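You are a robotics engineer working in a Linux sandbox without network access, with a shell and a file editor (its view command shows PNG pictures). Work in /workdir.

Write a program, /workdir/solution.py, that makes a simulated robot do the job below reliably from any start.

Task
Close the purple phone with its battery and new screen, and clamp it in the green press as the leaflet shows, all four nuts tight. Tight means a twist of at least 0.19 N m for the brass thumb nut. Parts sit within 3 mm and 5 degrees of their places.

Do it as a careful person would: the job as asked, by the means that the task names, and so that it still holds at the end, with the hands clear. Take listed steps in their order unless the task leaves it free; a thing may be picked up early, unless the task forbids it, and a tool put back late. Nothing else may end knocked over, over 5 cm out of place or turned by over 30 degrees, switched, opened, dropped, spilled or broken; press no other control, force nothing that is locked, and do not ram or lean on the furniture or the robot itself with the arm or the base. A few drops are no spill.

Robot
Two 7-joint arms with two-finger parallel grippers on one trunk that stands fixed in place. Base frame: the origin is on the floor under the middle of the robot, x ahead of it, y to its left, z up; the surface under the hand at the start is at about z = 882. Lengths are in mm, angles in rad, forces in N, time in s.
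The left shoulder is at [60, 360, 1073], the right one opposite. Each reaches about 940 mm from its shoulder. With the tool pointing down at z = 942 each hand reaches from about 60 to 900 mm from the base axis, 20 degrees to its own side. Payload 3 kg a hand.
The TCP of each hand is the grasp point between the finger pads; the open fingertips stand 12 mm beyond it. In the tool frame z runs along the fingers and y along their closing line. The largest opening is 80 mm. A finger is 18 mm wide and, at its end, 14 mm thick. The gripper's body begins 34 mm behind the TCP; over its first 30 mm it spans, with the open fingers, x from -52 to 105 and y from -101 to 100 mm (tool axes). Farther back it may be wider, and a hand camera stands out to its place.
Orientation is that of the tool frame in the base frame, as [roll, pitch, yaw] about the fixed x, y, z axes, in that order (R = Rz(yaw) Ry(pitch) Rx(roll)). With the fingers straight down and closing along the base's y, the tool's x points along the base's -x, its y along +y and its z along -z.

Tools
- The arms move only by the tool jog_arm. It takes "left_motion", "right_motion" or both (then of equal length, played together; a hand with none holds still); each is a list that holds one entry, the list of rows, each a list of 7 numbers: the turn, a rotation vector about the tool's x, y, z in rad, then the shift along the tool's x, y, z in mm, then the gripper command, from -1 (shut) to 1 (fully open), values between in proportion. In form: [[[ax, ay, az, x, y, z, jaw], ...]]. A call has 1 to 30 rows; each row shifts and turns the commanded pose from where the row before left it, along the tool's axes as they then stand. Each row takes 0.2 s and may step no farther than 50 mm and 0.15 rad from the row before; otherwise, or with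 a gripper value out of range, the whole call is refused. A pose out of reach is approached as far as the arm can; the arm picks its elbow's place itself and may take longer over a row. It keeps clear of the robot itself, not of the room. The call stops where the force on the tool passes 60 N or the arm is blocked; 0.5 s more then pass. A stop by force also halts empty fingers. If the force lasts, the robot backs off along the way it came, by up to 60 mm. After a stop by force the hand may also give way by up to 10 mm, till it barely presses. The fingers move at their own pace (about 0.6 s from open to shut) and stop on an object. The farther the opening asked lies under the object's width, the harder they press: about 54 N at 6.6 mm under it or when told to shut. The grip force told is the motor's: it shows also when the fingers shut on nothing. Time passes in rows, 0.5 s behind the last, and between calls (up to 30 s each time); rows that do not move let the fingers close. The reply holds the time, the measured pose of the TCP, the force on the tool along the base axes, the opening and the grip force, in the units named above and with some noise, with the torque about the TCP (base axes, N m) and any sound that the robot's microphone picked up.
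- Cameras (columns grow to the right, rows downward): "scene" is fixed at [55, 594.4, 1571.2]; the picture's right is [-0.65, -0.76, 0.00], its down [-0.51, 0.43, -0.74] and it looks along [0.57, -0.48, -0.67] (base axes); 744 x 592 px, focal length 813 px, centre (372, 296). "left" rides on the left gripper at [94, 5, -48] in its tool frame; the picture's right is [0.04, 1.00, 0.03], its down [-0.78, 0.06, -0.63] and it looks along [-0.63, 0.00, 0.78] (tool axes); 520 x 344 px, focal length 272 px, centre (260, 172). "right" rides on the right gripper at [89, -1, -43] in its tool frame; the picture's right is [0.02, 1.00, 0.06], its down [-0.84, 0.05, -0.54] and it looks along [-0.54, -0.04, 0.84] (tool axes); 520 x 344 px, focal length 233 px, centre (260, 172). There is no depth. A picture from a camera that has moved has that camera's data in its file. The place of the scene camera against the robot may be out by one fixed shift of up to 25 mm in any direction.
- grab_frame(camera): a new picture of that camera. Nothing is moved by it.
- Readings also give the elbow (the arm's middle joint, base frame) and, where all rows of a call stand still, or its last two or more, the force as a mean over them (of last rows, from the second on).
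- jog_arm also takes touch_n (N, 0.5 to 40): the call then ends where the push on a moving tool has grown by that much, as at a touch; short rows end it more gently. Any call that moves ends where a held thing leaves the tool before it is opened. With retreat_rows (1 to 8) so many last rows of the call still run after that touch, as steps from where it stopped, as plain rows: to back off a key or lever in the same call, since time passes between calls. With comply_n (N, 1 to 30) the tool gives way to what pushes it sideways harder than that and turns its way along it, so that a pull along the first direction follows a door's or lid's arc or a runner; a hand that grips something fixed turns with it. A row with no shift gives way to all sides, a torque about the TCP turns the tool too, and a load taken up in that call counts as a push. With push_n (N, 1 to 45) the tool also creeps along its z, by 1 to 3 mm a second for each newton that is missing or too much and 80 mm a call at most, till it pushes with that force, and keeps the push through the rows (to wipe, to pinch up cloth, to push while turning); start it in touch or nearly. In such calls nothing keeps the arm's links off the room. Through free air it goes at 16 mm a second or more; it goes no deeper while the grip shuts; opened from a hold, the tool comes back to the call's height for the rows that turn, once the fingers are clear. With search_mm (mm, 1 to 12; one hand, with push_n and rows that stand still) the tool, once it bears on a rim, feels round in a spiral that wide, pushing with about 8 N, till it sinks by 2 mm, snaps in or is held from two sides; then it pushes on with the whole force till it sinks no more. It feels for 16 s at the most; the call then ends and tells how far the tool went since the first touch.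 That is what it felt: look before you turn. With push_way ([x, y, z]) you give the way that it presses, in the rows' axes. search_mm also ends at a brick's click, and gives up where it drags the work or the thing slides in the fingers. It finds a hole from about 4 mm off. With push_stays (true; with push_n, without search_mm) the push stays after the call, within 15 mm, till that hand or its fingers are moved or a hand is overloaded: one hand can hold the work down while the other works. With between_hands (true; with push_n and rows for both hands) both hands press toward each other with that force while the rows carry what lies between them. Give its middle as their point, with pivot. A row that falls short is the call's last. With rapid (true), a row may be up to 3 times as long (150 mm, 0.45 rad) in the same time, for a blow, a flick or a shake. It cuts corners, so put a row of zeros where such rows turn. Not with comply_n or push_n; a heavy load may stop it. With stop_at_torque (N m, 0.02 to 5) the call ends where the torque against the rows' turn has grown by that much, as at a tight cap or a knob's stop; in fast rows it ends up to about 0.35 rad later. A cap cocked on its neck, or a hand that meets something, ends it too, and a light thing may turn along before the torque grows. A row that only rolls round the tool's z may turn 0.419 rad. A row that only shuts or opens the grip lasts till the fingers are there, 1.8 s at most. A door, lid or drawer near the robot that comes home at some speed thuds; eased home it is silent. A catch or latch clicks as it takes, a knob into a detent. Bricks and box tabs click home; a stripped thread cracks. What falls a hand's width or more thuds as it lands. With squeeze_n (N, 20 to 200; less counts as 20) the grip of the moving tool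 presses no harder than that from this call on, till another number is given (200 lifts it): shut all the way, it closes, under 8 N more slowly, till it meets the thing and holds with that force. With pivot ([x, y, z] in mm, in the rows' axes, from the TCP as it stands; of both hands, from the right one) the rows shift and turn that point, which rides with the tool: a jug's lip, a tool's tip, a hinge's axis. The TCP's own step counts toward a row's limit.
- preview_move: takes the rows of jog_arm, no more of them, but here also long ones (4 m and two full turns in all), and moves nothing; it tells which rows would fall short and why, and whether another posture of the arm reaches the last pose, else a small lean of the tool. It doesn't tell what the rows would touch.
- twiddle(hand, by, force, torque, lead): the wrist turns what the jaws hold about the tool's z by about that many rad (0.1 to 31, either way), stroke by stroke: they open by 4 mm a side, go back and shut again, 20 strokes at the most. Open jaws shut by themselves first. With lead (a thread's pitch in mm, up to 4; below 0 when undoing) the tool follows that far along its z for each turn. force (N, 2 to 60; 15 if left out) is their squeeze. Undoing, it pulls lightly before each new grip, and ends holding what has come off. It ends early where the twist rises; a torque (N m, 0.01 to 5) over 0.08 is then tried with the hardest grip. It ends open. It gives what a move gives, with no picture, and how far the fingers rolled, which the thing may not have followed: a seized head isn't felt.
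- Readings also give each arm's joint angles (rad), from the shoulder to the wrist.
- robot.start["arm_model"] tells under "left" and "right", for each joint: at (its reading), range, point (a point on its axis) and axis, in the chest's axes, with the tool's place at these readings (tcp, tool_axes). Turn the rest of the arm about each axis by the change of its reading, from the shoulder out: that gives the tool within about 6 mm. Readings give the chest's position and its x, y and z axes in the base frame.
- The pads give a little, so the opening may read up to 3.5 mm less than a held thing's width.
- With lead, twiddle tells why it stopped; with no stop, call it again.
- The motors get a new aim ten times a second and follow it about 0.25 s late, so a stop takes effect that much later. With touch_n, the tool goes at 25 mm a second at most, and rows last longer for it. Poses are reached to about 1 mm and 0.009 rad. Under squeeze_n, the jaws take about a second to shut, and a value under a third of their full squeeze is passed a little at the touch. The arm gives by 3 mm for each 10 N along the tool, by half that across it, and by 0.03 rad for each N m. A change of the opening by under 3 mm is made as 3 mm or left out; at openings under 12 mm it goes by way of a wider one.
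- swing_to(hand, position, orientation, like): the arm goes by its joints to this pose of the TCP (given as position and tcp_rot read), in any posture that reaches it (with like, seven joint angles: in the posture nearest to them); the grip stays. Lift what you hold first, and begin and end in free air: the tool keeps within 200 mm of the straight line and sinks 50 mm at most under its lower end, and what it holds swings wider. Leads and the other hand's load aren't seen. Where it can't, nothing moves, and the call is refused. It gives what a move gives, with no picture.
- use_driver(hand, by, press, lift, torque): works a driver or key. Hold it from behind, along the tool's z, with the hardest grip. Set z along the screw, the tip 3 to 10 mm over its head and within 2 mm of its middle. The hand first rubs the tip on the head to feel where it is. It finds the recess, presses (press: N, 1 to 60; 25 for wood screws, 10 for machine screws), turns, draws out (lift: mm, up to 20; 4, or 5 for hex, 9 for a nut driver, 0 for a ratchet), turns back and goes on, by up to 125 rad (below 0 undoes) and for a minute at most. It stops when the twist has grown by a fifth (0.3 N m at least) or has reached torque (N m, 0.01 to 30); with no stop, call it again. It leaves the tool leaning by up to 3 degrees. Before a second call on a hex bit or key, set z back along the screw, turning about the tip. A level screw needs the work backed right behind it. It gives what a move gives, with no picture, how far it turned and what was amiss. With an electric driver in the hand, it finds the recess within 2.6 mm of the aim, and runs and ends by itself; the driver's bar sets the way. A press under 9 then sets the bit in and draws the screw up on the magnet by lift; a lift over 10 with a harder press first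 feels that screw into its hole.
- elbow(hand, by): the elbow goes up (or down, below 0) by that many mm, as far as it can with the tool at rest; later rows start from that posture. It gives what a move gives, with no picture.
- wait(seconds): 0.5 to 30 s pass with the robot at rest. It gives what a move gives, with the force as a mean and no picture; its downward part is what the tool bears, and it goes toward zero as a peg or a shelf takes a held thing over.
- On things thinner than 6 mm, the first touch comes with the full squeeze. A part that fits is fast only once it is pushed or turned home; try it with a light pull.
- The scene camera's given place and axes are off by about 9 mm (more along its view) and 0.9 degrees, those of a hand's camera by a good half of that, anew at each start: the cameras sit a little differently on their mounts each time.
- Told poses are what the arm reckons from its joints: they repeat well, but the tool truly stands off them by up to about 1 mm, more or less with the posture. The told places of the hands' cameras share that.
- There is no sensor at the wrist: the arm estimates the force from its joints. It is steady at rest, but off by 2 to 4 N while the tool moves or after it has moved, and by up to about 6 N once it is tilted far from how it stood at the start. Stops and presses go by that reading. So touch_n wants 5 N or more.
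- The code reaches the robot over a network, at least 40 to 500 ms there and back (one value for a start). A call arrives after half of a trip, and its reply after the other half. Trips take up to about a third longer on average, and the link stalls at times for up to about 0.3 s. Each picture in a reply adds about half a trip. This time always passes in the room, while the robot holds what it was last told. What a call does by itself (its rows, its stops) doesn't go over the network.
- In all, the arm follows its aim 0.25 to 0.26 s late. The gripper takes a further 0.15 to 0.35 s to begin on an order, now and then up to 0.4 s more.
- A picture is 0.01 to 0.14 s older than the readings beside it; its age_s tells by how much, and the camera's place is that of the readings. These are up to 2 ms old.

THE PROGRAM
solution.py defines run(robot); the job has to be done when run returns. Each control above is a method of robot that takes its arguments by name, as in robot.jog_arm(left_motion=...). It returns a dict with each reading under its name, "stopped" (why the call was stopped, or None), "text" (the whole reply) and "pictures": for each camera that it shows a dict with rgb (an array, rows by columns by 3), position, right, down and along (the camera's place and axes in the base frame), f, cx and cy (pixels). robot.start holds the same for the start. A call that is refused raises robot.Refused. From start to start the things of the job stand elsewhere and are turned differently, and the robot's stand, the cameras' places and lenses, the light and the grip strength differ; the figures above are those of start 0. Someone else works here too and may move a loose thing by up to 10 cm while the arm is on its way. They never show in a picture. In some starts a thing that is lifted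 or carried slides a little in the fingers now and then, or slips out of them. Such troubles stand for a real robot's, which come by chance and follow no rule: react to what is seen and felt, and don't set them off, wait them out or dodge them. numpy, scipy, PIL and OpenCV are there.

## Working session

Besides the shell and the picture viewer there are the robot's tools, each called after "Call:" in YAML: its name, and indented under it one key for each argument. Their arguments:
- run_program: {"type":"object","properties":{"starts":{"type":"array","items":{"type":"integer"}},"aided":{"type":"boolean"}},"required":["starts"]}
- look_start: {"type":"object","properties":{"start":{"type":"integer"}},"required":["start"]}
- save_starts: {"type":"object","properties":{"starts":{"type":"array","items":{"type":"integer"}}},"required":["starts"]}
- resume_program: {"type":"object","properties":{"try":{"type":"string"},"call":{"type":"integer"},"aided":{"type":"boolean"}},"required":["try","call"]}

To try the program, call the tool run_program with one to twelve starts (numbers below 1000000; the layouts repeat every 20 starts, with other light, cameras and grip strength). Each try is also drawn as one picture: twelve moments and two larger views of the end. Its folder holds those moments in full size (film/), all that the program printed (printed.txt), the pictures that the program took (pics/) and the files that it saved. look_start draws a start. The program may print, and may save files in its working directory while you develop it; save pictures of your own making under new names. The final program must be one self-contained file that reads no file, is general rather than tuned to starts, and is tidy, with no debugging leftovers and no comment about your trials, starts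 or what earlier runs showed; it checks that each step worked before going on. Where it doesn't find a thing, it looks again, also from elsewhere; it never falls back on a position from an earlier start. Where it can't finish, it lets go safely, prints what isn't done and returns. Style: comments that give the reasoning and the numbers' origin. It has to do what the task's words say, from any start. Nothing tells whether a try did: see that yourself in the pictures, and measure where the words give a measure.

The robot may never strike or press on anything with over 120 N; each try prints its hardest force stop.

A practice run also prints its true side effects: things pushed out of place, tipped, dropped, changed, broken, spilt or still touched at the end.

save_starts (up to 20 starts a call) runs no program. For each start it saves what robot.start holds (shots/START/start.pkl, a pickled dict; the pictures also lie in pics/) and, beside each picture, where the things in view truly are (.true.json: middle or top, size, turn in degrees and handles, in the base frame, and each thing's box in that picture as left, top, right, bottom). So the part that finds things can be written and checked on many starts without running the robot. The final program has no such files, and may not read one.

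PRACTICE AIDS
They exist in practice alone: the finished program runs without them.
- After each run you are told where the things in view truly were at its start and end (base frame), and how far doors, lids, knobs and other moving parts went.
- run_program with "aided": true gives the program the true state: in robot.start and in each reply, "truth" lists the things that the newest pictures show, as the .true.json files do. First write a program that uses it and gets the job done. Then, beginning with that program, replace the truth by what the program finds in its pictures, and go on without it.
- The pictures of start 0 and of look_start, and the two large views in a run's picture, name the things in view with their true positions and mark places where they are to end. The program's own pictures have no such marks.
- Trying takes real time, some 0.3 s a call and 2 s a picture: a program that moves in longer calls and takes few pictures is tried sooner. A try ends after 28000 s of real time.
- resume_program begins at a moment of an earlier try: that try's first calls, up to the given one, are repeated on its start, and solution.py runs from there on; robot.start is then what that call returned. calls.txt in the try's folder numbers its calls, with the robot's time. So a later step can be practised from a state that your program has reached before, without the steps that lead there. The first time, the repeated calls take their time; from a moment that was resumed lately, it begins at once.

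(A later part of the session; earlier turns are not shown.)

```bash
cd /workdir && cat src/30_vision.py
```

```text
# ------------------------------------------------------------------ seeing

FINGERTIP = 12.0  # beyond the TCP


def hand_solids(opening):
    """Camera, body, cable box and fingers in the tool frame, from the robot's description."""
    boxes = [([95, 0, -60], [22, 22, 24]), ([0, 0, -64], [28, 101, 30]), ([-40, 0, -58], [12, 25, 22])]
    for side in (1, -1):
        boxes.append(([0, side * (opening / 2 + 7), 2], [9.5, 7, 10]))
        boxes.append(([0, side * (opening / 2 + 14), -21], [11, 14, 13]))
    return [(np.array(middle, float), np.array(half, float), 0.0) for middle, half in boxes]


def ramp(value, low, high):
    return np.clip((value - low) / (high - low), 0, 1)


class Eye:
    """What has been learnt about one camera."""

    def __init__(self):
        self.error = np.eye(4)  # its true pose in the frame of its told pose
        self.grey = None  # the colour in which it shows the bench


class Shot:
    """One picture, with colours relative to the bench's, and the hand that took it."""

    def __init__(self, picture, eye, tool, opening, bias=np.eye(4)):
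        self.eye, self.tool, self.opening = eye, tool, opening
        self.told = np.eye(4)
        self.told[:3] = np.stack([picture[key] for key in ("right", "down", "along", "position")], axis=1)
        self.told = bias @ self.told
        self.focal = picture["f"]
        self.centre = np.array([picture["cx"], picture["cy"]]) - 0.5  # pixel 0 spans 0 to 1
        rgb = cv2.GaussianBlur(np.asarray(picture["rgb"], np.float32), (0, 0), 0.6)
        if eye.grey is None:
            eye.grey = self._bench_colour(rgb)
        self.rgb = rgb / eye.grey
        self.sway = np.zeros(6)  # the arm's own error in this posture, while several shots are fitted together
        self._colours = None

    @staticmethod
    def _bench_colour(rgb):
        """Most of a wide view is bench, wall and paper: the commonest hue is grey under this light."""
        pixels = rgb.reshape(-1, 3)[::7] + 1
        pixels = pixels[pixels.sum(1) > np.percentile(pixels.sum(1), 40)]
        hues = pixels / pixels.sum(1, keepdims=True)
        spread = np.linalg.norm(hues - np.median(hues, axis=0), axis=1)
        return np.median(pixels[spread < np.median(spread)], axis=0)

    @property
    def camera(self):
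        return self.told @ self.eye.error @ from_step(self.sway)

    def pixels(self, points):
        seen = inward(self.camera, points)
        return self.centre + self.focal * seen[..., :2] / np.maximum(seen[..., 2:], 1)

    def inside(self, pixels, margin):
        return np.all((pixels > margin) & (pixels < np.array(self.rgb.shape[1::-1]) - 1 - margin), axis=-1)

    def shows(self, points):
        """Which points are in the picture and not behind the hand."""
        seen = self.inside(self.pixels(points), 3)
        seen[seen] = ~hidden_by(hand_solids(self.opening)[1:], inward(self.tool, points[seen]),
                                inward(self.tool, self.camera[:3, 3]), 1.0).any(1)
        return seen

    def colour(self, name):
        """For each pixel, from 0 to 1, how clearly it has the named colour."""
        if self._colours is None:
            red, green, blue = np.moveaxis(self.rgb, -1, 0)
            most, least = self.rgb.max(-1), self.rgb.min(-1)
            size = most + 0.15  # keeps the grain of dark pixels from passing for a hue
            neutral = ramp((most - least) / size, 0.36, 0.22)
            self._colours = {
                "red": ramp((red - green) / size, 0.3, 0.45) * ramp((green - blue) / size, 0.2, 0.1),
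                "yellow": ramp((np.minimum(red, green) - blue) / size, 0.12, 0.24),
                "green": ramp((green - np.maximum(red, 0.92 * blue)) / size, 0.05, 0.13)
                * ramp((green - blue) / size, 0.0, 0.05),
                "blue": ramp((np.minimum(blue, 1.25 * green) - red) / size, 0.15, 0.28)
                * ramp((blue - green) / size, -0.06, 0.0),
                "purple": ramp((np.minimum(1.15 * red, blue) - green) / size, 0.03, 0.12)
                * ramp((blue - green) / size, 0.08, 0.16),
                "dark": ramp(most, 0.7, 0.5) * ramp((most - least) / size, 0.3, 0.18),
                "pale": neutral * ramp(most, 0.55, 0.75),
                "white": ramp(np.log(least + 0.1), np.log(0.3), np.log(2.0)),
            }
        return self._colours[name]


def sample(image, pixels, outside=cv2.BORDER_REPLICATE):
    pixels = np.ascontiguousarray(pixels, np.float32)
    return cv2.remap(image, pixels, None, cv2.INTER_LINEAR, borderMode=outside)


def hidden_by(solids, points, viewpoint, grow):
    """For each point and solid: does the solid's box cut the line from the point to the viewpoint?"""
    middles = np.array([middle for middle, _, _ in solids])
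    halves = np.array([half for _, half, _ in solids]) + grow
    ways = unit(viewpoint - points)[:, None] + 1e-9
    one, other = (middles - halves - points[:, None]) / ways, (middles + halves - points[:, None]) / ways
    enter, leave = np.minimum(one, other).max(-1), np.maximum(one, other).min(-1)
    return (leave > np.maximum(enter, 1.5)) & (enter < np.linalg.norm(viewpoint - points, axis=1)[:, None])


# How far a pose may be off, along and about the thing's own x, y and z.
LYING = np.array([15, 15, 6, 0.002, 0.002, 0.3])
ANYHOW = np.array([15, 15, 15, 0.4, 0.4, 0.4])
STANDING = np.array([0.3, 0.3, 0.02, 0.0001, 0.0001, 0.003])
PUSHED = np.array([8, 8, 0.02, 0.0001, 0.0001, 0.08])
HELD = np.array([1, 1, 0.1, 0.003, 0.02, 0.01])
HELD_ROUND = np.array([0.15, 0.3, 2, 0.0001, 0.0001, 0.0001])
SLID = np.array([5, 0.5, 3, 0.005, 0.2, 0.01])
SWAY = np.array([0.25] * 3 + [0.001] * 3)  # a told tool pose is true to about 1 mm at worst
MOUNT = np.array([5, 5, 12, 0.012, 0.012, 0.012])  # a hand camera's told place; it is worst along the view
# How far an edge is sought (pixels), round by round.
FAR, WIDE, NARROW = (30, 22), (14, 10, 7, 5, 3.5, 2.5, 2), (6, 4, 3, 2, 2)
LEAFLET_GAP, LEAFLET_LEAN = 15.0, 0.4  # the leaflet leans back from just behind the long mat
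TIPPED = 0.2  # a round part that leans more than this cannot be taken along its axis


class Scene:
    """The things found so far, and the means to find and measure them."""

    def __init__(self):
        self.scale, self.scale_doubt = 0.97, 0.05  # until the press is measured
        self.things, self.pedestals = [], []
        self.bench = 880.0  # the height of its top: as the task tells it, until the press is measured
        self.back = shift(x=1000)  # on the far edge of the long mat, with x toward the leaflet

    def solids(self, thing):
        return [(middle * self.scale, half * self.scale, corner * self.scale)
                for middle, half, corner in thing.model.solids]

    def middle(self, thing):
        return outward(thing.pose, UP * thing.model.height * self.scale / 2)

    def leaning(self, thing, lean):
        """The pose that the thing would have, with its middle where it is, if it leant so from level."""
        foot = shift(z=-thing.model.height * self.scale / 2)
        return shift(*self.middle(thing)) @ turn(z=heading(thing.pose)) @ lean @ foot

    def loose(self, model):
        return [thing for thing in self.things if thing.model is model and thing.loose]

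    def missing(self, model):
        return KIT[model] - sum(thing.model is model for thing in self.things)

    def _in_sight(self, thing, shot, points):
        """Which of the thing's points are in the picture, and neither behind the hand nor behind another thing."""
        seen = shot.shows(points)
        for other in self.things:
            if other is not thing and level_distance(other.pose, thing.pose) < 160:
                viewpoint = inward(other.pose, shot.camera[:3, 3])
                seen[seen] = ~hidden_by(self.solids(other), inward(other.pose, points[seen]), viewpoint, 0).any(1)
        return seen

    def _visible_edges(self, thing, shot):
        """The model's edge points that this shot shows, with their tangents, normals and tints."""
        axis, tangent, faces, least, bevel, tint, owner = np.split(thing.model.edges, [3, 6, 9, 10, 11, 14], axis=1)
        viewpoint = shot.camera[:3, 3]
        normal = unit(np.cross(tangent, inward(thing.pose, viewpoint) - axis * self.scale))
        local = (axis + bevel * normal) * self.scale
        keep = np.flatnonzero((normal * faces).sum(1) > least[:, 0])
        keep = keep[self._in_sight(thing, shot, outward(thing.pose, local[keep]))]
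        own = hidden_by(self.solids(thing), local[keep] + 0.6 * normal[keep], inward(thing.pose, viewpoint), 0)
        own[np.arange(len(keep)), owner[keep, 0].astype(int)] = False
        keep = keep[~own.any(1)]
        return local[keep], tangent[keep], normal[keep], tint[keep]

    def _match_edges(self, thing, shot, reach):
        """Seeks each visible edge across its run. Gives its point, the way sought and the miss (NaN: none found)."""
        local, tangent, normal, tint = self._visible_edges(thing, shot)
        if not len(local):
            return local, np.zeros((0, 2)), np.zeros(0)
        pixels, ahead, outside = (shot.pixels(outward(thing.pose, local + d)) for d in (0, tangent, normal))
        along = unit(ahead - pixels)
        across = along[:, ::-1] * [1, -1]
        across *= np.sign((across * (outside - pixels)).sum(1, keepdims=True))
        offsets = np.arange(-reach - 1, reach + 1.1, 0.5)
        line = pixels[:, None] + offsets[:, None] * across[:, None]
        profile = sum(sample(shot.rgb, line + side * along[:, None]) for side in (-1, 0, 1)) / 3
        change = profile[:, :-2] - profile[:, 2:]
        strength = np.where(tint.any(1)[:, None], (change * tint[:, None]).sum(2), np.linalg.norm(change, axis=2))
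        before, here, after = strength[:, :-2], strength[:, 1:-1], strength[:, 2:]
        offsets = offsets[2:-2]
        # Grain makes steps of up to 0.03 of the bench's brightness per pixel.
        merit = here * ((here >= before) & (here > after) & (here > 0.035)) * np.exp(-2 * (offsets / reach) ** 2)
        best = np.arange(len(local)), merit.argmax(1)
        bend = np.minimum(before[best] - 2 * here[best] + after[best], -1e-6)
        miss = offsets[best[1]] + 0.25 * (before[best] - after[best]) / bend
        return local, across, np.where(merit[best] > 0, miss, np.nan)

    def _edge_equations(self, thing, shot, reach):
        """The misses, and how they change with the thing's pose, the camera's pose and the scale."""
        local, across, miss = self._match_edges(thing, shot, reach)
        found = np.isfinite(miss)
        local, across, miss = local[found], across[found], miss[found]
        relative = np.linalg.inv(shot.camera) @ thing.pose
        seen = outward(relative, local)
        slope = np.c_[across, -(across * seen[:, :2]).sum(1) / seen[:, 2]] * shot.focal / seen[:, 2:]
        own = slope @ relative[:3, :3]
        return miss, np.c_[own, np.cross(local, own)], -np.c_[slope, np.cross(seen, slope)], (own * local).sum(1)

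    def fit(self, thing, shots, doubt, reaches=WIDE, calibrate=False):
        """Moves the thing's pose onto the edges in the shots; `calibrate` also fits the camera's mount and the scale.

        Unknowns: the pose (6), the mount (6), the scale (1), and each shot's sway (6 each).
        Returns the share of the visible edges that lie within a pixel of the model.
        """
        eye, first = shots[0].eye, thing.pose
        fixed = 1e-6
        doubts = np.r_[doubt[:5], doubt[5] if thing.model.symmetry else fixed,
                       np.r_[MOUNT, self.scale_doubt] if calibrate else [fixed] * 7,
                       np.tile(SWAY if len(shots) > 1 else [fixed] * 6, len(shots))]
        for reach in reaches:
            rows, misses = [], []
            for index, shot in enumerate(shots):
                miss, by_pose, by_camera, by_scale = self._edge_equations(thing, shot, reach)
                row = np.zeros((len(miss), len(doubts)))
                row[:, :13] = np.c_[by_pose, by_camera, by_scale]
                row[:, 13 + 6 * index:19 + 6 * index] = by_camera
                rows.append(row * doubts)
                misses.append(miss)
            rows, misses = np.vstack(rows), np.concatenate(misses)
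            strain = np.r_[step_between(first, thing.pose), step_between(np.eye(4), eye.error) * calibrate, 0,
                           np.concatenate([shot.sway for shot in shots])] / doubts
            step = np.zeros(len(doubts))
            for spread in np.array([1, 0.5, 0.3, 0.25]) * reach:  # Cauchy weights shed the wrong matches
                weighted = rows.T / (1 + ((misses - rows @ step) / spread) ** 2) ** 2
                step = np.linalg.solve(weighted @ rows + np.eye(len(doubts)), weighted @ misses - strain)
            step *= doubts
            thing.pose = thing.pose @ from_step(step[:6])
            if calibrate:
                eye.error = eye.error @ from_step(step[6:12])
                self.scale *= 1 + step[12]
            for index, shot in enumerate(shots):
                shot.sway = shot.sway + step[13 + 6 * index:19 + 6 * index]
        share = self.edge_share(thing, shots)
        for shot in shots:
            shot.sway = np.zeros(6)
        return share

    def refit(self, thing, shots, share, starts, doubt, reaches=WIDE):
        """After a poor fit, tries again from other poses and with more freedom. Only a clear gain is kept."""
        if share < 0.75:
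            least, best = max(share + 0.15, 0.65), thing.pose
            for thing.pose in starts:
                tried = self.fit(thing, shots, doubt, reaches)
                if tried > least:
                    share, least, best = tried, tried, thing.pose
                    note("  refit", thing.model.name, share, best, level=1)
            thing.pose = best
        return share

    def line_up(self, thing, shot):
        """Finds the thing in this shot alone, and sways the shot's camera until it shows the thing at its pose.

        A wide search from one guess could take the edge of a mat for the thing's. Tells whether it was found.
        """
        def starts():
            yield from (known @ shift(x, y) for x in range(-16, 17, 8) for y in range(-16, 17, 8))
            yield from self.candidates(thing.model, shot, self.bench, 2, [])

        known = thing.pose
        share = self.refit(thing, [shot], self.fit(thing, [shot], LYING), starts(), LYING, WIDE[1:])
        shot.sway = step_between(shot.camera, known @ np.linalg.inv(thing.pose) @ shot.camera) * (share > 0.6)
        thing.pose = known
        return share > 0.6

    def move_press(self, change):
        """Notes that the press has moved, with all that is in it."""
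        for thing in self.things:
            if not thing.loose:
                thing.pose = change @ thing.pose

    def catch_up(self, landmark, shot):
        """Follows the press by its landmark, if that has gone farther than it could by its play on the studs."""
        def starts():
            yield from ((known, NARROW), (known, WIDE))
            for pose in self.candidates(landmark.model, shot, known[2, 3], 2, []):
                swing = wrap(heading(pose) - heading(known), landmark.model.symmetry)
                yield shift(*pose[:3, 3]) @ turn(z=swing) @ shift(*-known[:3, 3]) @ known, WIDE

        known, best, least = landmark.pose, landmark.pose, 0.55
        for start, reaches in starts():
            self.move_press(start @ np.linalg.inv(landmark.pose))
            share = self.fit(landmark, [shot], PUSHED, reaches)
            if share > least:
                best, least = landmark.pose, share + 0.05
            landmark.pose = start
            if share > 0.75:
                break
        step = step_between(known, best)
        note("  caught", landmark.model.name, least - 0.05, step * [1, 1, 1, 1e3, 1e3, 1e3], level=1)
        far = np.hypot(*step[:2]) + abs(step[5]) * landmark.model.length / 2 > 2.5
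        self.move_press((best if far else known) @ np.linalg.inv(landmark.pose))

    def edge_share(self, thing, shots):
        misses = np.concatenate([self._match_edges(thing, shot, 2)[2] for shot in shots])
        return np.sum(np.abs(misses) < 1) / max(len(misses), 30)

    def belies(self, thing, shot, count, share):
        """Whether the shot ought to show that many of the thing's edge points, and shows less than that share."""
        return len(self._visible_edges(thing, shot)[0]) > count and self.edge_share(thing, [shot]) < share

    def colour_match(self, thing, shot):
        """How well the colours at the thing's pose suit it (1 at best), and the share of it that is in sight."""
        pose = thing.pose if thing.model.symmetry else self.leaning(thing, turn())  # a blob, however it lies
        match, sight = 0.0, []
        for colour, weight, points in thing.model.patches:
            points = outward(pose, points * self.scale)
            seen = self._in_sight(thing, shot, points)
            if seen.any():
                match += weight * sample(shot.colour(colour), shot.pixels(points[seen])[None]).mean()
            if weight > 0:
                sight.append(seen.mean())
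        return match, min(sight)

    def colour_matches(self, thing, shots):
        """The matches, 1 at most, in those shots that have the thing in sight."""
        return [min(match, 1) for match, sight in (self.colour_match(thing, shot) for shot in shots) if sight > 0.4]

    def candidates(self, model, shot, foot, count, others):
        """The likeliest poses at this height, clear of the others: the colour patches are slid over a plan view."""
        cell = np.clip(model.length / 35, 1.5, 3.5)
        camera = shot.camera[:3, 3]
        radius = 1.7 * (camera[2] - foot)  # flatter views than 30 degrees tell too little
        ticks = np.arange(-radius, radius, cell)
        grid = np.stack(np.meshgrid(camera[0] + ticks, camera[1] + ticks, [foot], indexing="ij"), -1)[:, :, 0]
        seen = shot.shows(grid.reshape(-1, 3)).reshape(grid.shape[:2]) & (inward(self.back, grid)[..., 0] < 45)
        if not seen.any():
            return []
        left, top, columns, rows = cv2.boundingRect(seen.astype(np.uint8))
        grid, seen = grid[top:top + rows, left:left + columns], seen[top:top + rows, left:left + columns]
        border = int(np.hypot(model.length + 30, model.width + 30) / 2 / cell) + 4
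        headings = np.arange(0, model.symmetry, 0.12) if model.symmetry else [0.0]
        scores = np.zeros((len(headings), rows, columns), np.float32)
        for colour, weight, points in model.patches:
            points = points[:24 if model.symmetry else None] * self.scale
            layer = sample(shot.colour(colour), shot.pixels(grid + UP * points[0, 2]))
            layer *= weight / len(points)
            layer[~seen] = unseen = layer[seen].mean()
            layer = np.pad(layer, border, constant_values=unseen)
            for score, angle in zip(scores, headings):
                for row, column, _ in np.rint(outward(turn(z=angle), points) / cell).astype(int) + border:
                    score += layer[row:row + rows, column:column + columns]
        best, poses = scores.max(0) * seen * (inward(self.back, grid)[..., 0] < LEAFLET_GAP), []
        while len(poses) < count and best.max() > 0.2:
            row, column = np.unravel_index(best.argmax(), best.shape)
            if self.clearance(grid[row, column][None] + UP * model.height / 2, others) > min(model.width / 4, 8):
                poses.append(shift(*grid[row, column]) @ turn(z=headings[scores[:, row, column].argmax()]))
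            best[np.linalg.norm(grid - grid[row, column], axis=-1) < 0.8 * model.width] = 0
        return poses

    def measure(self, thing, shots, reaches=WIDE):
        """Fits a loose thing. Whether it lies askew or upside down can only be told from several shots."""
        starts = []
        if len(shots) > 1:
            leans = [turn(lean * np.cos(way), lean * np.sin(way)) for way in np.arange(8) * np.pi / 4
                     for lean in ((0.3,) if thing.model.symmetry else (0.7, 1.5))]
            starts = [self.leaning(thing, lean) for lean in [turn()] + leans + [DOWN] * (thing.model is NUT)]
        share = self.fit(thing, shots, LYING if tilt(thing.pose) < 0.03 else ANYHOW, reaches)
        return self.refit(thing, shots, share, starts, ANYHOW)

    def confirm(self, thing, shots, reaches=WIDE):
        """Measures the thing and tells how well its edges and colours show: 0, with its pose unchanged, if not."""
        before = thing.pose
        share = self.measure(thing, shots, reaches)
        match = np.mean(self.colour_matches(thing, shots) or 0)
        note("  confirm", thing.model.name, len(shots), share, match, thing.pose, level=1)
        if share > 0.5 and share * match > (0.4 if tilt(thing.pose) < 1 else 0.25):  # on edge it shows less colour
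            return share * match
        thing.pose = before
        return 0

    def refresh(self, shot):
        """Forgets the loose things that a close shot shows to be gone, and looks in it for those that are missing."""
        for thing in [thing for thing in self.things if thing.loose and level_distance(thing.pose, shot.camera) < 200]:
            match, sight = self.colour_match(thing, shot)
            if sight > 0.9 and match < 0.3 and not self.confirm(thing, [shot]):
                note("  gone", thing.model.name, thing.pose, match, truth=thing)
                self.things.remove(thing)
        for model in KIT:
            self.find(model, shot)

    def find(self, model, shot):
        """Looks for the missing parts of this kind, at the height at which they are laid out."""
        if not self.missing(model):
            return
        foot = self.bench + (0 if model is PRESS else PEDESTAL - 1 if model.symmetry else MAT - 1)
        for pose in self.candidates(model, shot, foot, self.missing(model) + 2, self.things):
            thing = Thing(model, pose)
            if self.missing(model) and self.confirm(thing, [shot], WIDE if model.symmetry else NARROW):
                if self.clearance(self.middle(thing)[None], self.things) > 2:
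                    note("  found", model.name, thing.pose, truth=thing, level=1)
                    self.things.append(thing)

    def find_fallen(self, model, shots):
        """Looks for one part that may lie any way up, from the bare bench to the top of the pressure plate."""
        alike, guesses = [thing for thing in self.things if thing.model is model], []
        for shot in shots:
            viewpoint = shot.camera[:3, 3]
            for height in (3, 18, 33, 48):
                for pose in self.candidates(model, shot, self.bench + height, KIT[model] + 1, []):
                    way = unit(self.middle(Thing(model, pose)) - viewpoint)
                    if all(np.linalg.norm(np.cross(way, self.middle(known) - viewpoint)) > 16 for known in alike):
                        guesses.append(Thing(model, pose))
        # Only at its true height do the shots agree on its place.
        guesses.sort(key=lambda thing: -np.mean(self.colour_matches(thing, shots) + [0]))
        best, least, tried = [], 0, []
        for thing in guesses:
            middle = self.middle(thing)
            if len(tried) < 5 and all(np.linalg.norm(middle - other) > 10 for other in tried):
                tried.append(middle)
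                shots.sort(key=lambda shot: (~shot.shows(middle[None])[0], level_distance(thing.pose, shot.camera)))
                merit = self.confirm(thing, shots[:3])
                note("  fallen", model.name, merit, thing.pose, truth=thing)
                if merit > least and self.clearance(self.middle(thing)[None], alike) > 2:
                    best, least = [thing], merit
        self.things += best

    def leave_pedestal(self, thing):
        """Notes the pedestal that a flat part is first taken from."""
        model = PEDESTALS.get(thing.model)
        known = [pedestal for pedestal in self.pedestals if pedestal.model is model]
        if model and len(known) < sum(other.model is thing.model and not other.loose for other in self.things):
            self.pedestals.append(Thing(model, shift(*thing.pose[:3, 3]) @ turn(z=heading(thing.pose))))

    def find_back(self, press, shots):
        """Finds the far edge of the long mat: the longest straight run of blue that ends away from the press."""
        grid = outward(press.pose, np.moveaxis(np.mgrid[100:450:2, -550:300:2, 5:6], 0, -1)[:, :, 0])
        points = []
        for shot in shots:
            seen = shot.shows(grid.reshape(-1, 3)).reshape(grid.shape[:2])
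            blue = sample(shot.colour("blue"), shot.pixels(grid)) > 0.5
            points.append(grid[:-1][blue[:-1] & ~blue[1:] & seen[1:]])
        points, most = np.vstack(points), 75  # 150 mm at least
        for angle in heading(press.pose) + np.arange(-0.5, 0.5, 0.01):
            counts, bounds = np.histogram(inward(turn(z=angle), points)[:, 0], np.arange(0, 1200, 2))
            counts = np.convolve(counts, np.ones(3), "same")
            if counts.max() > most:
                most, self.back = counts.max(), turn(z=angle) @ shift(x=bounds[counts.argmax()] + 1)
        note("back", self.back, most, inward(self.back, press.pose[:3, 3]))

    def clearance(self, points, things):
        """The least distance of the points from these things, which count as reaching down to the bench."""
        least = np.inf
        for thing in things:
            local = inward(thing.pose, points)
            local = local[np.linalg.norm(local, axis=1) < thing.model.length * 0.7 + 30]
            for middle, half, corner in self.solids(thing) if len(local) else ():
                beside = rounded_distance(local[:, :2] - middle[:2], half[:2], corner)
                least = min(least, np.maximum(beside, local[:, 2] - middle[2] - half[2]).min())
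        return least

    def room(self, points):
        """The least distance of the points from the leaflet."""
        local = inward(self.back, points) - [LEAFLET_GAP, 0, self.bench]
        return (local @ [-np.cos(LEAFLET_LEAN), 0, np.sin(LEAFLET_LEAN)]).min()
```

```bash
cd /workdir && ls runs | tail -12; cat dev/lg.sh dev/last.py dev/nuts.py dev/sm.sh dev/tq.py; cat dev/wrap.py
```

```text
019_start137
020_start130
021_start130
022_start130
023_start123
023_start125
023_start127
023_start131
023_start133
023_start135
023_start139
023_start149
#!/bin/bash
# lg.sh run from to [exclude]
sed 's/^\.//' /workdir/runs/$1/log.txt | awk -v a=$2 -v b=$3 '$1+0>=a && $1+0<=b' | grep -v "${4:-confirm\|  go }" | cut -c1-${W:-150}
import sys; sys.path.insert(0,'/workdir/dev')
from off import *
ims=[]
for a in sys.argv[1:]:
    run,*ns=a.split(':'); R=load(run); P=[n for n,r in enumerate(R) if r[0]=='grab_frame']
    for n in map(int,ns):
        n=P[n] if n<0 else min(P,key=lambda p:abs(p-n))
        ims.append(Image.fromarray(list(R[n][2]['pictures'].values())[0]['rgb']).rotate(180))
mont(ims,'/workdir/tmp/a.png',2 if len(ims)<5 else 3,1.4 if len(ims)<5 else .95)
from off import *
import functools
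load=functools.cache(load); snapshots=functools.cache(snapshots)
def shot_at(run,n):
    R=load(run);S=snapshots(run);side,p=list(R[n][2]['pictures'].items())[0]
    es=[(e,x) for e in S for x in e['shots'] if list(R[x[0]][2]['pictures'])[0]==side and e['n']>37]
    e,x=min(es,key=lambda ex:abs(ex[1][0]-n)+1000*(ex[1][0]<37))
    bias=x[2]@np.linalg.inv(toolpose_before(R,x[0],side))
    eye=Eye();eye.error,eye.grey=x[4],x[5]
    k=n
    while side+'_position' not in R[k][2]: k-=1
    return Shot(p,eye,bias@toolpose(R[k][2],side),R[k][2][side+'_gripper_width'],bias)
def toolpose_before(R,n,side):
    while side+'_position' not in R[n][2]: n-=1
    return toolpose(R[n][2],side)
def scene_at(run,n,near):
    R=load(run);S=snapshots(run);e=min(S,key=lambda e:abs(e['n']-n));sc,th,_=restore(R,e,True)
    sc.things=[t for t in sc.things if t.model.symmetry or np.linalg.norm(t.pose[:2,3]-near[:2])>18];return sc
def true_at(run,n,near,name='nut'):
    R=load(run)
    return min((t for t in R[n][2]['truth'] if t['name'].endswith(name)),key=lambda t:np.linalg.norm(np.subtract(t['centre'][:2],near[:2])))
def crop(sh,c,size=240,r=26,sc=None,th=None):
    p=sh.pixels(np.array(c,float));h=r*sh.focal/inward(sh.camera,c)[2]
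    im=Image.fromarray(np.clip(sh.rgb*150,0,255).astype(np.uint8)).transform((size,size),Image.EXTENT,(p[0]+.5-h,p[1]+.5-h,p[0]+.5+h,p[1]+.5+h),Image.BICUBIC)
    if th:
        d=ImageDraw.Draw(im);l,a,m=sc._match_edges(th,sh,2)
        for q,e in zip((sh.pixels(outward(th.pose,l))-p+h)*size/2/h,m): d.rectangle([q[0]-1,q[1]-1,q[0]+1,q[1]+1],fill=(0,255,0) if abs(e)<.5 else (255,255,0) if abs(e)<1 else (255,0,255))
    return im.rotate(180)
#!/bin/bash
# summary of a batch
for d in /workdir/runs/$1*; do echo "== $(basename $d): $(cat $d/printed.txt | cut -c1-150)"; grep "TROUBLE\|CRASH\|aside\|  gone\|handed\|INJECT\|^[0-9]* [0-9]*   STOP" $d/log.txt | cut -c1-${W:-140} | head -${N:-10}
awk '$3=="down" && $4>3.5 {printf "%s down %s; ",$1,$4} $3=="pull" && $4>0.4 {printf "%s pull %s; ",$1,$4} $3=="NUT"{n=$4} $3=="twist" && $4>0.19{printf "%s:%s@%s ",n,$4,$5} END{print ""}' $d/log.txt; done
import sys; sys.path.insert(0,'/workdir/dev')
import glob,pickle,numpy as np,os
def load(d):
    f=open(d+'/rec.pkl','rb');R=[]
    while 1:
        try:R.append(pickle.load(f))
        except EOFError:return R
for d in sorted(sum((glob.glob('/workdir/runs/'+a+'*') for a in sys.argv[1:]),[])):
    if not os.path.exists(d+'/rec.pkl'): continue
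    R=load(d);out=[];base=None;P=None;P0=None
    for n,(name,k,r) in enumerate(R):
        p=[np.r_[t['centre'][:2],t['yaw']] for t in r.get('truth') or [] if t['name'].endswith('press')]
        Q=P;P=p[0] if p else P
        if P0 is None: P0=P
        if name!='jog_arm': continue
        h='left' if 'left_motion' in k else 'right'
        T=r[h+'_ft_torque'][2]
        if k.get('squeeze_n'): base=T
        if 'stop_at_torque' in k and r['stopped'] and n+2<len(R):
            held=R[n+1][2].get(h+'_ft_torque',[0,0,0])[2]-R[n+2][2].get(h+'_ft_torque',[0,0,0])[2]
            pre=R[n-1][2][h+'_ft_torque'][2]-base
            out.append('%s%.2f%s%s'%('R' if k['stop_at_torque']>.5 else '',held,'(pre%.2f)'%pre if pre>.1 else '','[%d]'%(P[2]-Q[2]) if P is not None and abs(P[2]-Q[2])>=1 else ''))
    if out: print(os.path.basename(d),'' if P is None else P-P0,' '.join(out))


# ======== development wrapper ========
import pickle as _pk, time as _tm, traceback as _tb
_D = dict(t=0.0, n=0, truth=None, log=None, rec=[])
def _f(a):
    if isinstance(a, np.ndarray) and a.shape == (4, 4):
        return "<%.1f %.1f %.1f h%.1f t%.1f>" % (*a[:3, 3], np.degrees(heading(a)), np.degrees(tilt(a)))
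    if isinstance(a, (np.ndarray, tuple)) and np.ndim(a): return "[" + " ".join("%.1f" % x if len(a) > 2 else "%.2f" % x for x in a) + "]"
    if isinstance(a, (float, np.floating, np.ndarray)): return "%.2f" % a
    return str(a)
def note(*a, level=0, truth=None):
    s = " ".join(map(_f, a))
    if truth is not None and _D["truth"]:
        c = [t for t in _D["truth"] if t["name"].endswith(truth.model.name.split()[-1]) and "yaw" in t]
        if c:
            t = min(c, key=lambda t: np.linalg.norm(np.r_[t["centre"][:2], t["foot_top_z"][0]] - truth.pose[:3, 3]))
            s += " TRUE %g %g %g h%g t%g" % (*t["centre"][:2], t["foot_top_z"][0], t["yaw"], t["tilt"])
    print("%s%d %.0f %s" % ("." if level else "", _D["n"], _D["t"], s), file=_D["log"], flush=True)
class _Proxy:
    def __init__(s, r):
        s._r = r; s.start = r.start; s.Refused = r.Refused; s._f = open("rec.pkl", "wb"); s._keep("start", {}, r.start)
    def _keep(s, name, k, r):
        q = dict(r)
        if q.get("pictures"):
            q["pictures"] = {c: dict(p, rgb=cv2.imencode(".png", np.asarray(p["rgb"]))[1].tobytes()) for c, p in q["pictures"].items()}
        _pk.dump((name, k, q), s._f); s._f.flush()
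    def __getattr__(s, name):
        def call(**k):
            r = getattr(s._r, name)(**k); _D["n"] += 1; _D["t"] = r.get("time", _D["t"]); _D["truth"] = r.get("truth") or _D["truth"]
            s._keep(name, k, r)
            extra = [l for l in r["text"].split("\n") if "sound" in l.lower() or "heard" in l.lower()]
            if extra: note("  SOUND", extra)
            if r.get("stopped"): note("  STOP", r["stopped"][:150], level="as was asked" in r["stopped"] or "torque grew" in r["stopped"])
            return r
        return call
_run = run
def run(robot):
    _D["log"] = open("log.txt", "w"); t0 = _tm.process_time()
    try: _run(_Proxy(robot))
    except Exception: note("CRASH", _tb.format_exc()); print("CRASH")
    note("END cpu", _tm.process_time() - t0)
import sys as _sys
_look, _fit = Arm.look, Scene.fit
def _lk(s):
    sh = _look(s); sh.n = _D["n"]; return sh
def _ft(s, th, shots, doubt, *a, **k):
    e = dict(n=_D["n"], who=_sys._getframe(1).f_code.co_name, name=th.model.name, before=th.pose, doubt=doubt, a=a, k=k, scale=s.scale, bench=s.bench, back=s.back, things=[(t.model.name, t.pose, t.loose) for t in s.things if t is not th], shots=[(x.n, x.told, x.tool, x.opening, x.eye.error, x.eye.grey) for x in shots])
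    e["share"] = q = _fit(s, th, shots, doubt, *a, **k); e["after"] = th.pose
    if "snap" not in _D: _D["snap"] = open("snap.pkl", "wb")
    _pk.dump(e, _D["snap"]); _D["snap"].flush(); return q
Arm.look, Scene.fit = _lk, _ft
```

```bash
cd /workdir && cat src/20_models.py | sed -n 1,215p
```

```text
# ------------------------------------------------------------------ models
# Sizes were measured in calibrated close views and are those of a kit whose
# press is 176 mm long; all parts of a kit share one scale, found at run time.
# A model's origin is the middle of its underside, x runs along its length.

# Which way the colour (red, green, blue) changes when an edge is crossed inward.
ANY, DARKER, LIGHTER = (0, 0, 0), (-1, -1, -1), (1, 0.7, 0.4)
REDDER, YELLOWER, BRASSIER = (1, -0.5, -0.5), (1, 0.5, -0.3), (0.8, 0.1, -0.7)
BLUER, GREENER, PURPLER = (0, 0.6, 1), (0, 1, 0), (0.3, -1, 0.7)


def outline(length, width, corner):
    """Points and outward normals round a rectangle with round corners (or a circle)."""
    points, normals = [], []
    spacing = np.clip(max(length, width) / 16, 1.0, 2.5)  # small marks are sharp, and so count for more
    half = np.array([length / 2 - corner, width / 2 - corner, 0])
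    for quarter in range(4):
        normal, along = turn(z=quarter * np.pi / 2)[:3, :2].T
        side = 2 * abs(along @ half)
        count = int(side / spacing)
        for place in (np.arange(count) - (count - 1) / 2) * spacing:
            points.append(normal * (half + corner) + along * place)
            normals.append(normal)
        count = int(np.ceil(min(corner, 3 + 0.4 * corner)))
        for angle in (np.arange(count) + 0.5) * np.pi / 2 / max(count, 1):
            radial = normal * np.cos(angle) + along * np.sin(angle)
            points.append((normal + along) * half + radial * corner)
            normals.append(radial)
    return np.array(points), np.array(normals)


class Model:
    """A thing's solids (which hide and obstruct), edges (to measure it) and colours (to find it)."""

    def __init__(self, name, length, width, height, symmetry):
        self.name, self.length, self.width, self.height = name, length, width, height
        self.symmetry = symmetry  # the turn after which it looks the same; 0 if it is round
        self.solids, self.patches = [], []
        self.edges = np.zeros((0, 15))

    def _add_edges(self, points, tangents, faces, least, bevel, tint):
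        """An edge shows where the normal of its sight plane is within acos(least) of `faces`."""
        columns = [points, tangents, faces, [least], [bevel], unit(np.array(tint, float)), [len(self.solids) - 1]]
        rows = np.hstack([np.broadcast_to(c, (len(points), np.shape(c)[-1])) for c in columns])
        self.edges = np.vstack([self.edges, rows])

    def block(self, x, y, length, width, low, high, corner=0.0, bevel=0.0, tint=ANY, rims=(-1, 1)):
        """An upright block, seen by its silhouette; `rims` tells which of its lower and upper rim show."""
        middle = np.array([x, y, (low + high) / 2])
        half = np.array([length, width, high - low]) / 2
        self.solids.append((middle, half, corner))
        points, normals = outline(length, width, corner)
        heights = np.outer(np.arange(1.5 + bevel - half[2], half[2] - 1 - bevel, 2.0), UP)
        for way in (1, -1):
            for rim in rims:
                axis = middle + points - normals * bevel + UP * rim * (half[2] - bevel)
                self._add_edges(axis, way * np.cross(UP, normals), unit(normals + rim * UP), 0.707, bevel, tint)
            for signs in np.array([[1, 1, 0], [1, -1, 0], [-1, 1, 0], [-1, -1, 0]]):
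                self._add_edges(middle + signs * (half - corner) + heights, way * UP, unit(signs), 0.707, corner, tint)

    def mark(self, x, y, length, width, height, corner=0.0, tint=ANY, sunk=False):
        """The border of a flat patch or of a hole, at height 0 on the underside. Of a sunk one the far side shows."""
        points, normals = outline(length, width, corner)
        faces, least = (unit(normals + UP), 0.6) if sunk else (normals, 0.15)
        self._add_edges(points + [x, y, height], np.cross(UP if height else -UP, normals), faces, least, 0, tint)

    def paint(self, colour, weight, x, y, length, width, height, corner=0.0, band=None):
        """A patch (or a band inside its border) that has this colour, or lacks it if the weight is negative."""
        grid = (np.outer(np.arange(1, 3000), [0.754878, 0.569840]) % 1 - 0.5) * [length, width]  # an even scatter
        depth = -rounded_distance(grid, np.array([length, width]) / 2, corner)
        grid = grid[(depth > 0) & (depth < (band or np.inf))][:100]
        self.patches.append((colour, weight, np.c_[grid + [x, y], np.full(len(grid), height)]))


def rounded_distance(points, half, corner):
    """Signed distance in the plane from a rectangle with round corners."""
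    beyond = np.abs(points) - half + corner
    return np.linalg.norm(np.maximum(beyond, 0), axis=-1) + np.minimum(beyond.max(-1), 0) - corner


MAT, PEDESTAL = 5.0, 12.0  # the small parts lie on a mat, each flat one on a pedestal of its own
BASE_TOP, GUIDE_TOP, STUD_TOP = 14.0, 35.0, 59.2
STUDS = np.array([[-72.0, 43.0], [72.0, -43.0], [-72.0, -43.0], [72.0, 43.0]])  # crosswise
BAY_MIDDLE, BAY_FLOOR = 10.5, 2.8  # the battery's bay in the phone
HANDLE_WIDTH, HANDLE_TOP = 19.8, 34.0


def press_model():
    model = Model("press", 176, 112, BASE_TOP, 2 * np.pi)
    model.block(0, 0, 175.8, 111.5, 0, BASE_TOP, corner=6.2, bevel=1.0, tint=DARKER, rims=(1,))
    model.mark(79.55, 0, 11.4, 48.4, 13.8, tint=YELLOWER)
    for x, y in STUDS:
        model.block(np.sign(x) * 68.54, np.sign(y) * 26.04, 4.24, 16.2, BASE_TOP, 33, tint=LIGHTER, rims=(-1,))
        model.block(np.sign(x) * 62.56, np.sign(y) * 32.02, 16.2, 4.24, BASE_TOP, 33, tint=LIGHTER, rims=(-1,))
        model.block(x, y, 7.45, 7.45, 26, 44, corner=3.72, rims=())
        model.block(x, y, 8, 8, 44, STUD_TOP, corner=4, bevel=1.2, rims=(1,))
    model.paint("green", 0.5, 0, 0, 174, 110, BASE_TOP, band=18)
    model.paint("green", -0.5, 0, 0, 204, 140, BASE_TOP, band=8)
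    model.paint("green", 0.2, 0, 0, 100, 60, BASE_TOP)
    model.paint("yellow", 0.3, 79.5, 0, 9, 30, BASE_TOP)
    return model


def pad_model():
    model = Model("pad", 132, 59, 6, np.pi)
    model.block(0, 0, 132.3, 59.2, 0, 6, corner=4.9, bevel=1.0, tint=REDDER)
    model.paint("red", 1, 0, 0, 132, 59, 6)
    model.paint("red", -0.8, 0, 0, 150, 77, 6, band=6)
    return model


def phone_model():
    model = Model("phone", 132, 59, 7.6, 2 * np.pi)
    model.block(0, 0, 132.25, 59.25, 0.4, 7.6, corner=5.4, bevel=0.2, tint=PURPLER)
    model.mark(0, 0, 129.25, 56.05, 7.6, corner=3.7, tint=DARKER, sunk=True)  # inside of the rim
    model.mark(-43.05, 0, 40.75, 53.7, 4.8, corner=2, tint=BLUER, sunk=True)  # the two boards
    model.mark(53.85, 0, 19.35, 53.7, 5.8, corner=2, tint=GREENER, sunk=True)
    model.mark(-41.05, 7.0, 22.05, 30.25, 6.15, tint=LIGHTER)  # the shield on the blue board
    model.paint("purple", 0.25, 0, 0, 132, 59, 8, band=2)
    model.paint("dark", 0.3, BAY_MIDDLE, 0, 62, 50, 5)
    model.paint("green", 0.3, 54, 0, 18, 52, 5)
    model.paint("pale", 0.15, -41.8, 7.3, 21, 29, 6)
    return model


def battery_model():
    model = Model("battery", 62, 50, 4, 2 * np.pi)
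    model.block(0, 0, 62, 50.4, 0, 4, corner=2.3, bevel=1.0, rims=(1,))  # its sides mirror the ground: no lower rim
    model.mark(14.65, -15.1, 22.7, 10.0, 4.0, tint=LIGHTER)  # the bar code
    model.mark(-26.85, 0, 7.1, 47.7, 4.0, tint=DARKER)  # the black strip and the gold contact on it
    model.mark(-27.05, 13.95, 5.5, 12.4, 4.2, tint=YELLOWER)
    model.paint("pale", 0.3, 4, 0, 52, 48, 4)
    model.paint("dark", 0.35, -26.5, -8, 6, 30, 4)
    model.paint("yellow", 0.35, -26.5, 13.9, 5, 12, 4)
    model.paint("yellow", -0.5, -26.5, 13.9, 19, 26, 4, band=4)
    model.paint("dark", -0.5, 4, 0, 50, 46, 4)
    return model


def screen_model():
    model = Model("screen", 131.6, 58.4, 3, 2 * np.pi)
    model.block(0, 0, 131.65, 58.4, 0, 3, corner=4.9, bevel=0.4, tint=DARKER, rims=(1,))
    model.mark(58.05, 18.1, 12.5, 12.6, 3, tint=BLUER)  # the tab
    model.mark(-62.55, 0, 2.5, 16.6, 3.1, tint=LIGHTER)  # the earpiece
    model.paint("dark", 0.45, 0, 0, 130, 57, 2.4)
    model.paint("dark", -0.4, 0, 0, 148, 75, 2.4, band=5)
    model.paint("blue", 0.3, 57.7, 18.6, 11, 11, 2.4)
    model.paint("dark", 0.25, 57.7, -10, 14, 36, 2.4)
    model.paint("blue", -0.5, -8, 0, 112, 55, 2.4)
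    return model


def plate_model():
    model = Model("pressure plate", 168, 108, 8, np.pi)
    model.block(0, 0, 168.1, 108.2, 0.3, 7.7, corner=1.3, bevel=0.3)
    for x, y in STUDS:
        model.mark(x, y, 9.5, 9.5, 7.7, corner=4.75)
    model.block(0, 0, 63.5, HANDLE_WIDTH, 7.7, HANDLE_TOP, corner=3.2, bevel=3.2, tint=DARKER)
    model.paint("pale", 0.5, 0, 0, 166, 106, 8, band=22)
    model.paint("pale", -0.15, 0, 0, 186, 126, 8, band=7)
    model.paint("dark", 0.25, 0, 0, 58, 18, HANDLE_TOP)
    model.paint("dark", 0.25, 0, 0, 58, 18, 10)
    return model


def spacer_model():
    model = Model("spacer", 20, 20, 8, 0)
    model.block(0, 0, 20.2, 20.2, 0, 8, corner=10.1, tint=LIGHTER)
    model.mark(0, 0, 8.7, 8.7, 8, corner=4.35, tint=DARKER)
    model.paint("white", 1.9, 0, 0, 19, 19, 8, corner=9.5, band=4.5)  # the weights sum to 0: only contrast counts
    model.paint("white", -0.7, 0, 0, 6, 6, 8, corner=3)
    model.paint("white", -1.2, 0, 0, 35, 35, 5, corner=17.5, band=4)
    return model


def nut_model():
    model = Model("nut", 27.6, 27.6, 14, 0)  # twelve-sided: 28 over the corners, 27 over the flats
    model.block(0, 0, 15.5, 15.5, 0, 4.5, corner=7.75, rims=(-1,))  # the collar
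    model.mark(0, 0, 8.2, 8.2, 0, corner=4.1, tint=DARKER)
    model.block(0, 0, 27.4, 27.4, 4.5, 14, corner=13.7, tint=BRASSIER)
    model.mark(0, 0, 8.2, 8.2, 14, corner=4.1, tint=DARKER)
    model.paint("yellow", 1, 0, 0, 26, 26, 14, corner=13, band=8)
    model.paint("yellow", -1, 0, 0, 48, 48, 9, corner=24, band=4)
    return model


def pedestal_model(part):
    """Its origin is on its top, where the part lay."""
    model = Model("pedestal", part.length, part.width, PEDESTAL, np.pi)
    model.block(0, 0, 0.85 * part.length, 0.8 * part.width, -PEDESTAL, 0)
    return model


PRESS, PAD, PHONE, BATTERY = press_model(), pad_model(), phone_model(), battery_model()
SCREEN, PLATE, SPACER, NUT = screen_model(), plate_model(), spacer_model(), nut_model()
KIT = {PRESS: 1, PAD: 2, PHONE: 1, SCREEN: 1, PLATE: 1, BATTERY: 1, NUT: 4, SPACER: 4}
PEDESTALS = {part: pedestal_model(part) for part in (PAD, PHONE, BATTERY, SCREEN, PLATE)}


class Thing:
    """One part, with the pose in which it was last seen."""

    def __init__(self, model, pose):
        self.model, self.pose = model, pose
        self.loose = True  # neither in a hand nor in the press
        self.grasp, self.span = None, None  # the tool's pose in its frame, and its size between the fingers
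        self.turned = 0.0  # how far a nut has been screwed on
```

```bash
cd /workdir && W=170 dev/lg.sh 023_start135 325 600 "confirm\|  go \|stroke\|STOP\|swing"; python dev/last.py 023_start135:390:437:477 023_start131:377:489 023_start125:472
```

```text
333 570 NUT 1
336 573   nut 0.83 [-1.7 -2.0 -0.0] <479.8 -71.4 927.1 h-51.4 t0.2> TRUE 480 -71 927 h-119 t0
360 630 NUT 2
363 633   nut 0.70 [-0.4 0.3 -0.0] <354.1 -26.0 926.9 h-33.7 t0.2> TRUE 355 -25 927 h33 t0
387 692 NUT 3
390 695   nut 0.39 [1.8 -6.5 -0.0] <508.2 2.3 927.3 h-49.1 t0.2> TRUE 509 4 925 h65 t9
390 695 TROUBLE a nut is not to be seen on its stud
390 695 NUT 0
393 703   caught pressure plate 0.97 [0.4 -0.6 0.0 -0.0 -0.0 -19.8]
393 703   press 0.40 [-0.0 0.0 -0.0 0.0 -0.0 -0.2] <430.5 -7.3 873.6 h-18.9 t0.2> TRUE 431 -8 873 h-20 t0
396 711   nut 0.70 [1.8 -0.5 0.0] <381.9 51.4 922.6 h21.3 t0.2> TRUE 382 52 922 h-1 t0
400 724   twist -0.03 4.78 TRUE 382 52 922 h-67 t0
403 736   twist -0.04 4.97 TRUE 382 52 922 h-133 t0
406 747   twist 0.08 5.15 TRUE 383 52 922 h161 t0
406 747 NUT 1
409 754   nut 0.75 [-1.3 -2.3 -0.0] <481.1 -69.5 922.6 h4.4 t0.2> TRUE 481 -69 922 h-64 t0
413 766   twist 0.08 4.78 TRUE 482 -68 922 h-130 t0
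417 780   twist 0.32 4.97 TRUE 482 -68 922 h165 t0
421 786   twist 0.28 4.98 TRUE 482 -68 922 h160 t0
421 786 NUT 2
424 793   nut 0.80 [-0.1 2.2 0.0] <354.8 -24.1 922.4 h18.2 t0.2> TRUE 356 -23 923 h86 t0
428 806   twist -0.03 4.78 TRUE 356 -23 922 h20 t0
431 815   twist -0.03 4.97 TRUE 356 -23 922 h-46 t0
434 825   twist 0.00 5.15 TRUE 356 -23 922 h-112 t0
434 825 NUT 3
437 832   nut 0.41 [2.1 -4.3 -0.0] <508.9 3.8 927.3 h-49.1 t0.2> TRUE 509 5 925 h65 t9
437 832 TROUBLE a nut is not to be seen on its stud
437 832 NUT 0
440 840   caught pressure plate 0.96 [-0.1 0.2 0.0 -0.0 -0.0 -16.5]
440 840   press 0.30 [0.1 0.0 0.0 0.0 0.0 -0.0] <431.0 -7.9 873.6 h-18.9 t0.2> TRUE 432 -8 873 h-20 t0
442 847   nut 0.80 [1.7 0.4 0.0] <382.3 51.7 922.0 h-176.4 t0.2> TRUE 383 52 922 h162 t0
447 856   twist 0.49 5.16 TRUE 384 53 922 h157 t0
447 856 NUT 1
450 859   nut 0.67 [-3.5 -3.6 -0.0] <479.3 -70.5 922.2 h-132.5 t0.2> TRUE 479 -70 922 h158 t0
455 868   twist 0.26 5.00 TRUE 479 -69 922 h154 t0
459 874   twist 0.43 5.01 TRUE 479 -70 922 h150 t0
459 874 NUT 2
462 878   nut 0.84 [0.6 5.8 0.0] <353.6 -21.6 921.8 h-179.4 t0.2> TRUE 355 -21 922 h-113 t0
466 890   twist 0.09 5.33 TRUE 355 -21 922 h-178 t0
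470 900   twist 0.18 5.43 TRUE 355 -20 922 h147 t0
474 906   twist 0.27 5.45 TRUE 355 -20 922 h138 t0
474 906 NUT 3
477 912   nut 0.08 [-1.3 5.2 0.0] <504.4 15.9 927.3 h-49.1 t0.2> TRUE 509 2 925 h63 t9
477 912 TROUBLE a nut is not to be seen on its stud
477 912 NUT 0
480 920   caught pressure plate 0.94 [1.4 -2.1 0.0 -0.0 -0.0 -50.3]
480 920   press 0.60 [0.3 0.0 -0.0 0.0 0.0 -0.6] <430.7 -7.9 873.6 h-21.8 t0.2> TRUE 432 -8 873 h-22 t0
482 927   nut 0.80 [0.7 -0.1 0.0] <384.2 53.7 922.0 h176.0 t0.2> TRUE 384 54 922 h157 t0
487 936   twist 0.60 5.19 TRUE 386 54 922 h146 t0
487 936 NUT 1
490 940   nut 0.19 [-5.7 -1.7 -0.0] <472.8 -71.6 922.1 h-145.6 t0.2> TRUE 461 -83 922 h141 t0
490 940 TROUBLE a nut is not to be seen on its stud
490 940 NUT 2
494 950   caught pressure plate 0.80 [-6.1 -9.5 0.0 -0.0 -0.0 -150.5]
494 950   press 0.63 [0.3 0.1 -0.0 0.0 0.0 -0.7] <422.5 -14.6 873.6 h-30.4 t0.2> TRUE 423 -15 873 h-31 t0
497 959   nut 0.72 [0.1 -0.5 -0.0] <344.7 -15.8 921.4 h59.8 t0.2> TRUE 346 -15 922 h130 t0
502 972   twist 0.45 5.55 TRUE 346 -15 922 h95 t0
502 972 NUT 3
505 975   nut 0.83 [1.2 -0.2 0.0] <501.3 -14.9 927.3 h-60.7 t0.2> TRUE 502 -15 928 h54 t0
529 1033 NUT 1
532 1036   nut 0.84 [-0.0 0.3 0.0] <460.8 -84.2 922.1 h-154.3 t0.2> TRUE 461 -84 922 h141 t0
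537 1045   twist 0.47 5.02 TRUE 459 -84 922 h134 t0
537 1045 NUT 0
540 1049   nut 0.09 [-7.9 1.3 -0.0] <378.3 53.4 922.0 h157.6 t0.2> TRUE 400 60 922 h140 t0
540 1049 TROUBLE a nut is not to be seen on its stud
540 1049 NUT 2
543 1056   caught pressure plate 0.87 [2.3 6.3 0.0 0.0 -0.0 -103.7]
543 1056   press 0.53 [0.1 0.1 -0.0 0.0 0.0 -0.7] <429.0 -11.7 873.6 h-36.4 t0.2> TRUE 430 -12 873 h-37 t0
546 1064   nut 0.81 [-0.7 -0.9 -0.0] <350.8 -5.2 921.4 h20.2 t0.2> TRUE 352 -4 922 h89 t0
551 1072   twist 0.41 5.56 TRUE 352 -4 922 h85 t0
551 1072 NUT 3
554 1076   nut 0.78 [0.7 -0.3 0.0] <506.1 -20.5 922.8 h-8.6 t0.2> TRUE 507 -20 923 h104 t0
558 1090   twist 0.07 4.78 TRUE 507 -19 923 h38 t0
561 1103   twist 0.01 4.97 TRUE 508 -19 923 h-28 t0
564 1113   twist -0.02 5.15 TRUE 508 -19 923 h-93 t0
564 1113 NUT 0
568 1123   nut 0.52 [0.8 2.2 0.0] <399.5 60.9 922.1 h151.6 t0.2> TRUE 400 60 922 h140 t0
573 1131   twist 0.60 5.20 TRUE 401 61 922 h138 t0
573 1131 NUT 1
576 1135   nut 0.91 [-2.5 -2.4 -0.0] <457.1 -84.8 922.1 h-165.3 t0.2> TRUE 457 -84 922 h133 t0
581 1144   twist 0.57 5.04 TRUE 456 -84 922 h123 t0
581 1144 NUT 2
584 1147   nut 0.11 [2.6 -1.0 0.0] <352.4 -6.6 921.4 h16.1 t0.2> TRUE 363 11 922 h76 t0
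584 1147 TROUBLE a nut is not to be seen on its stud
587 1159 END cpu 14.30
```

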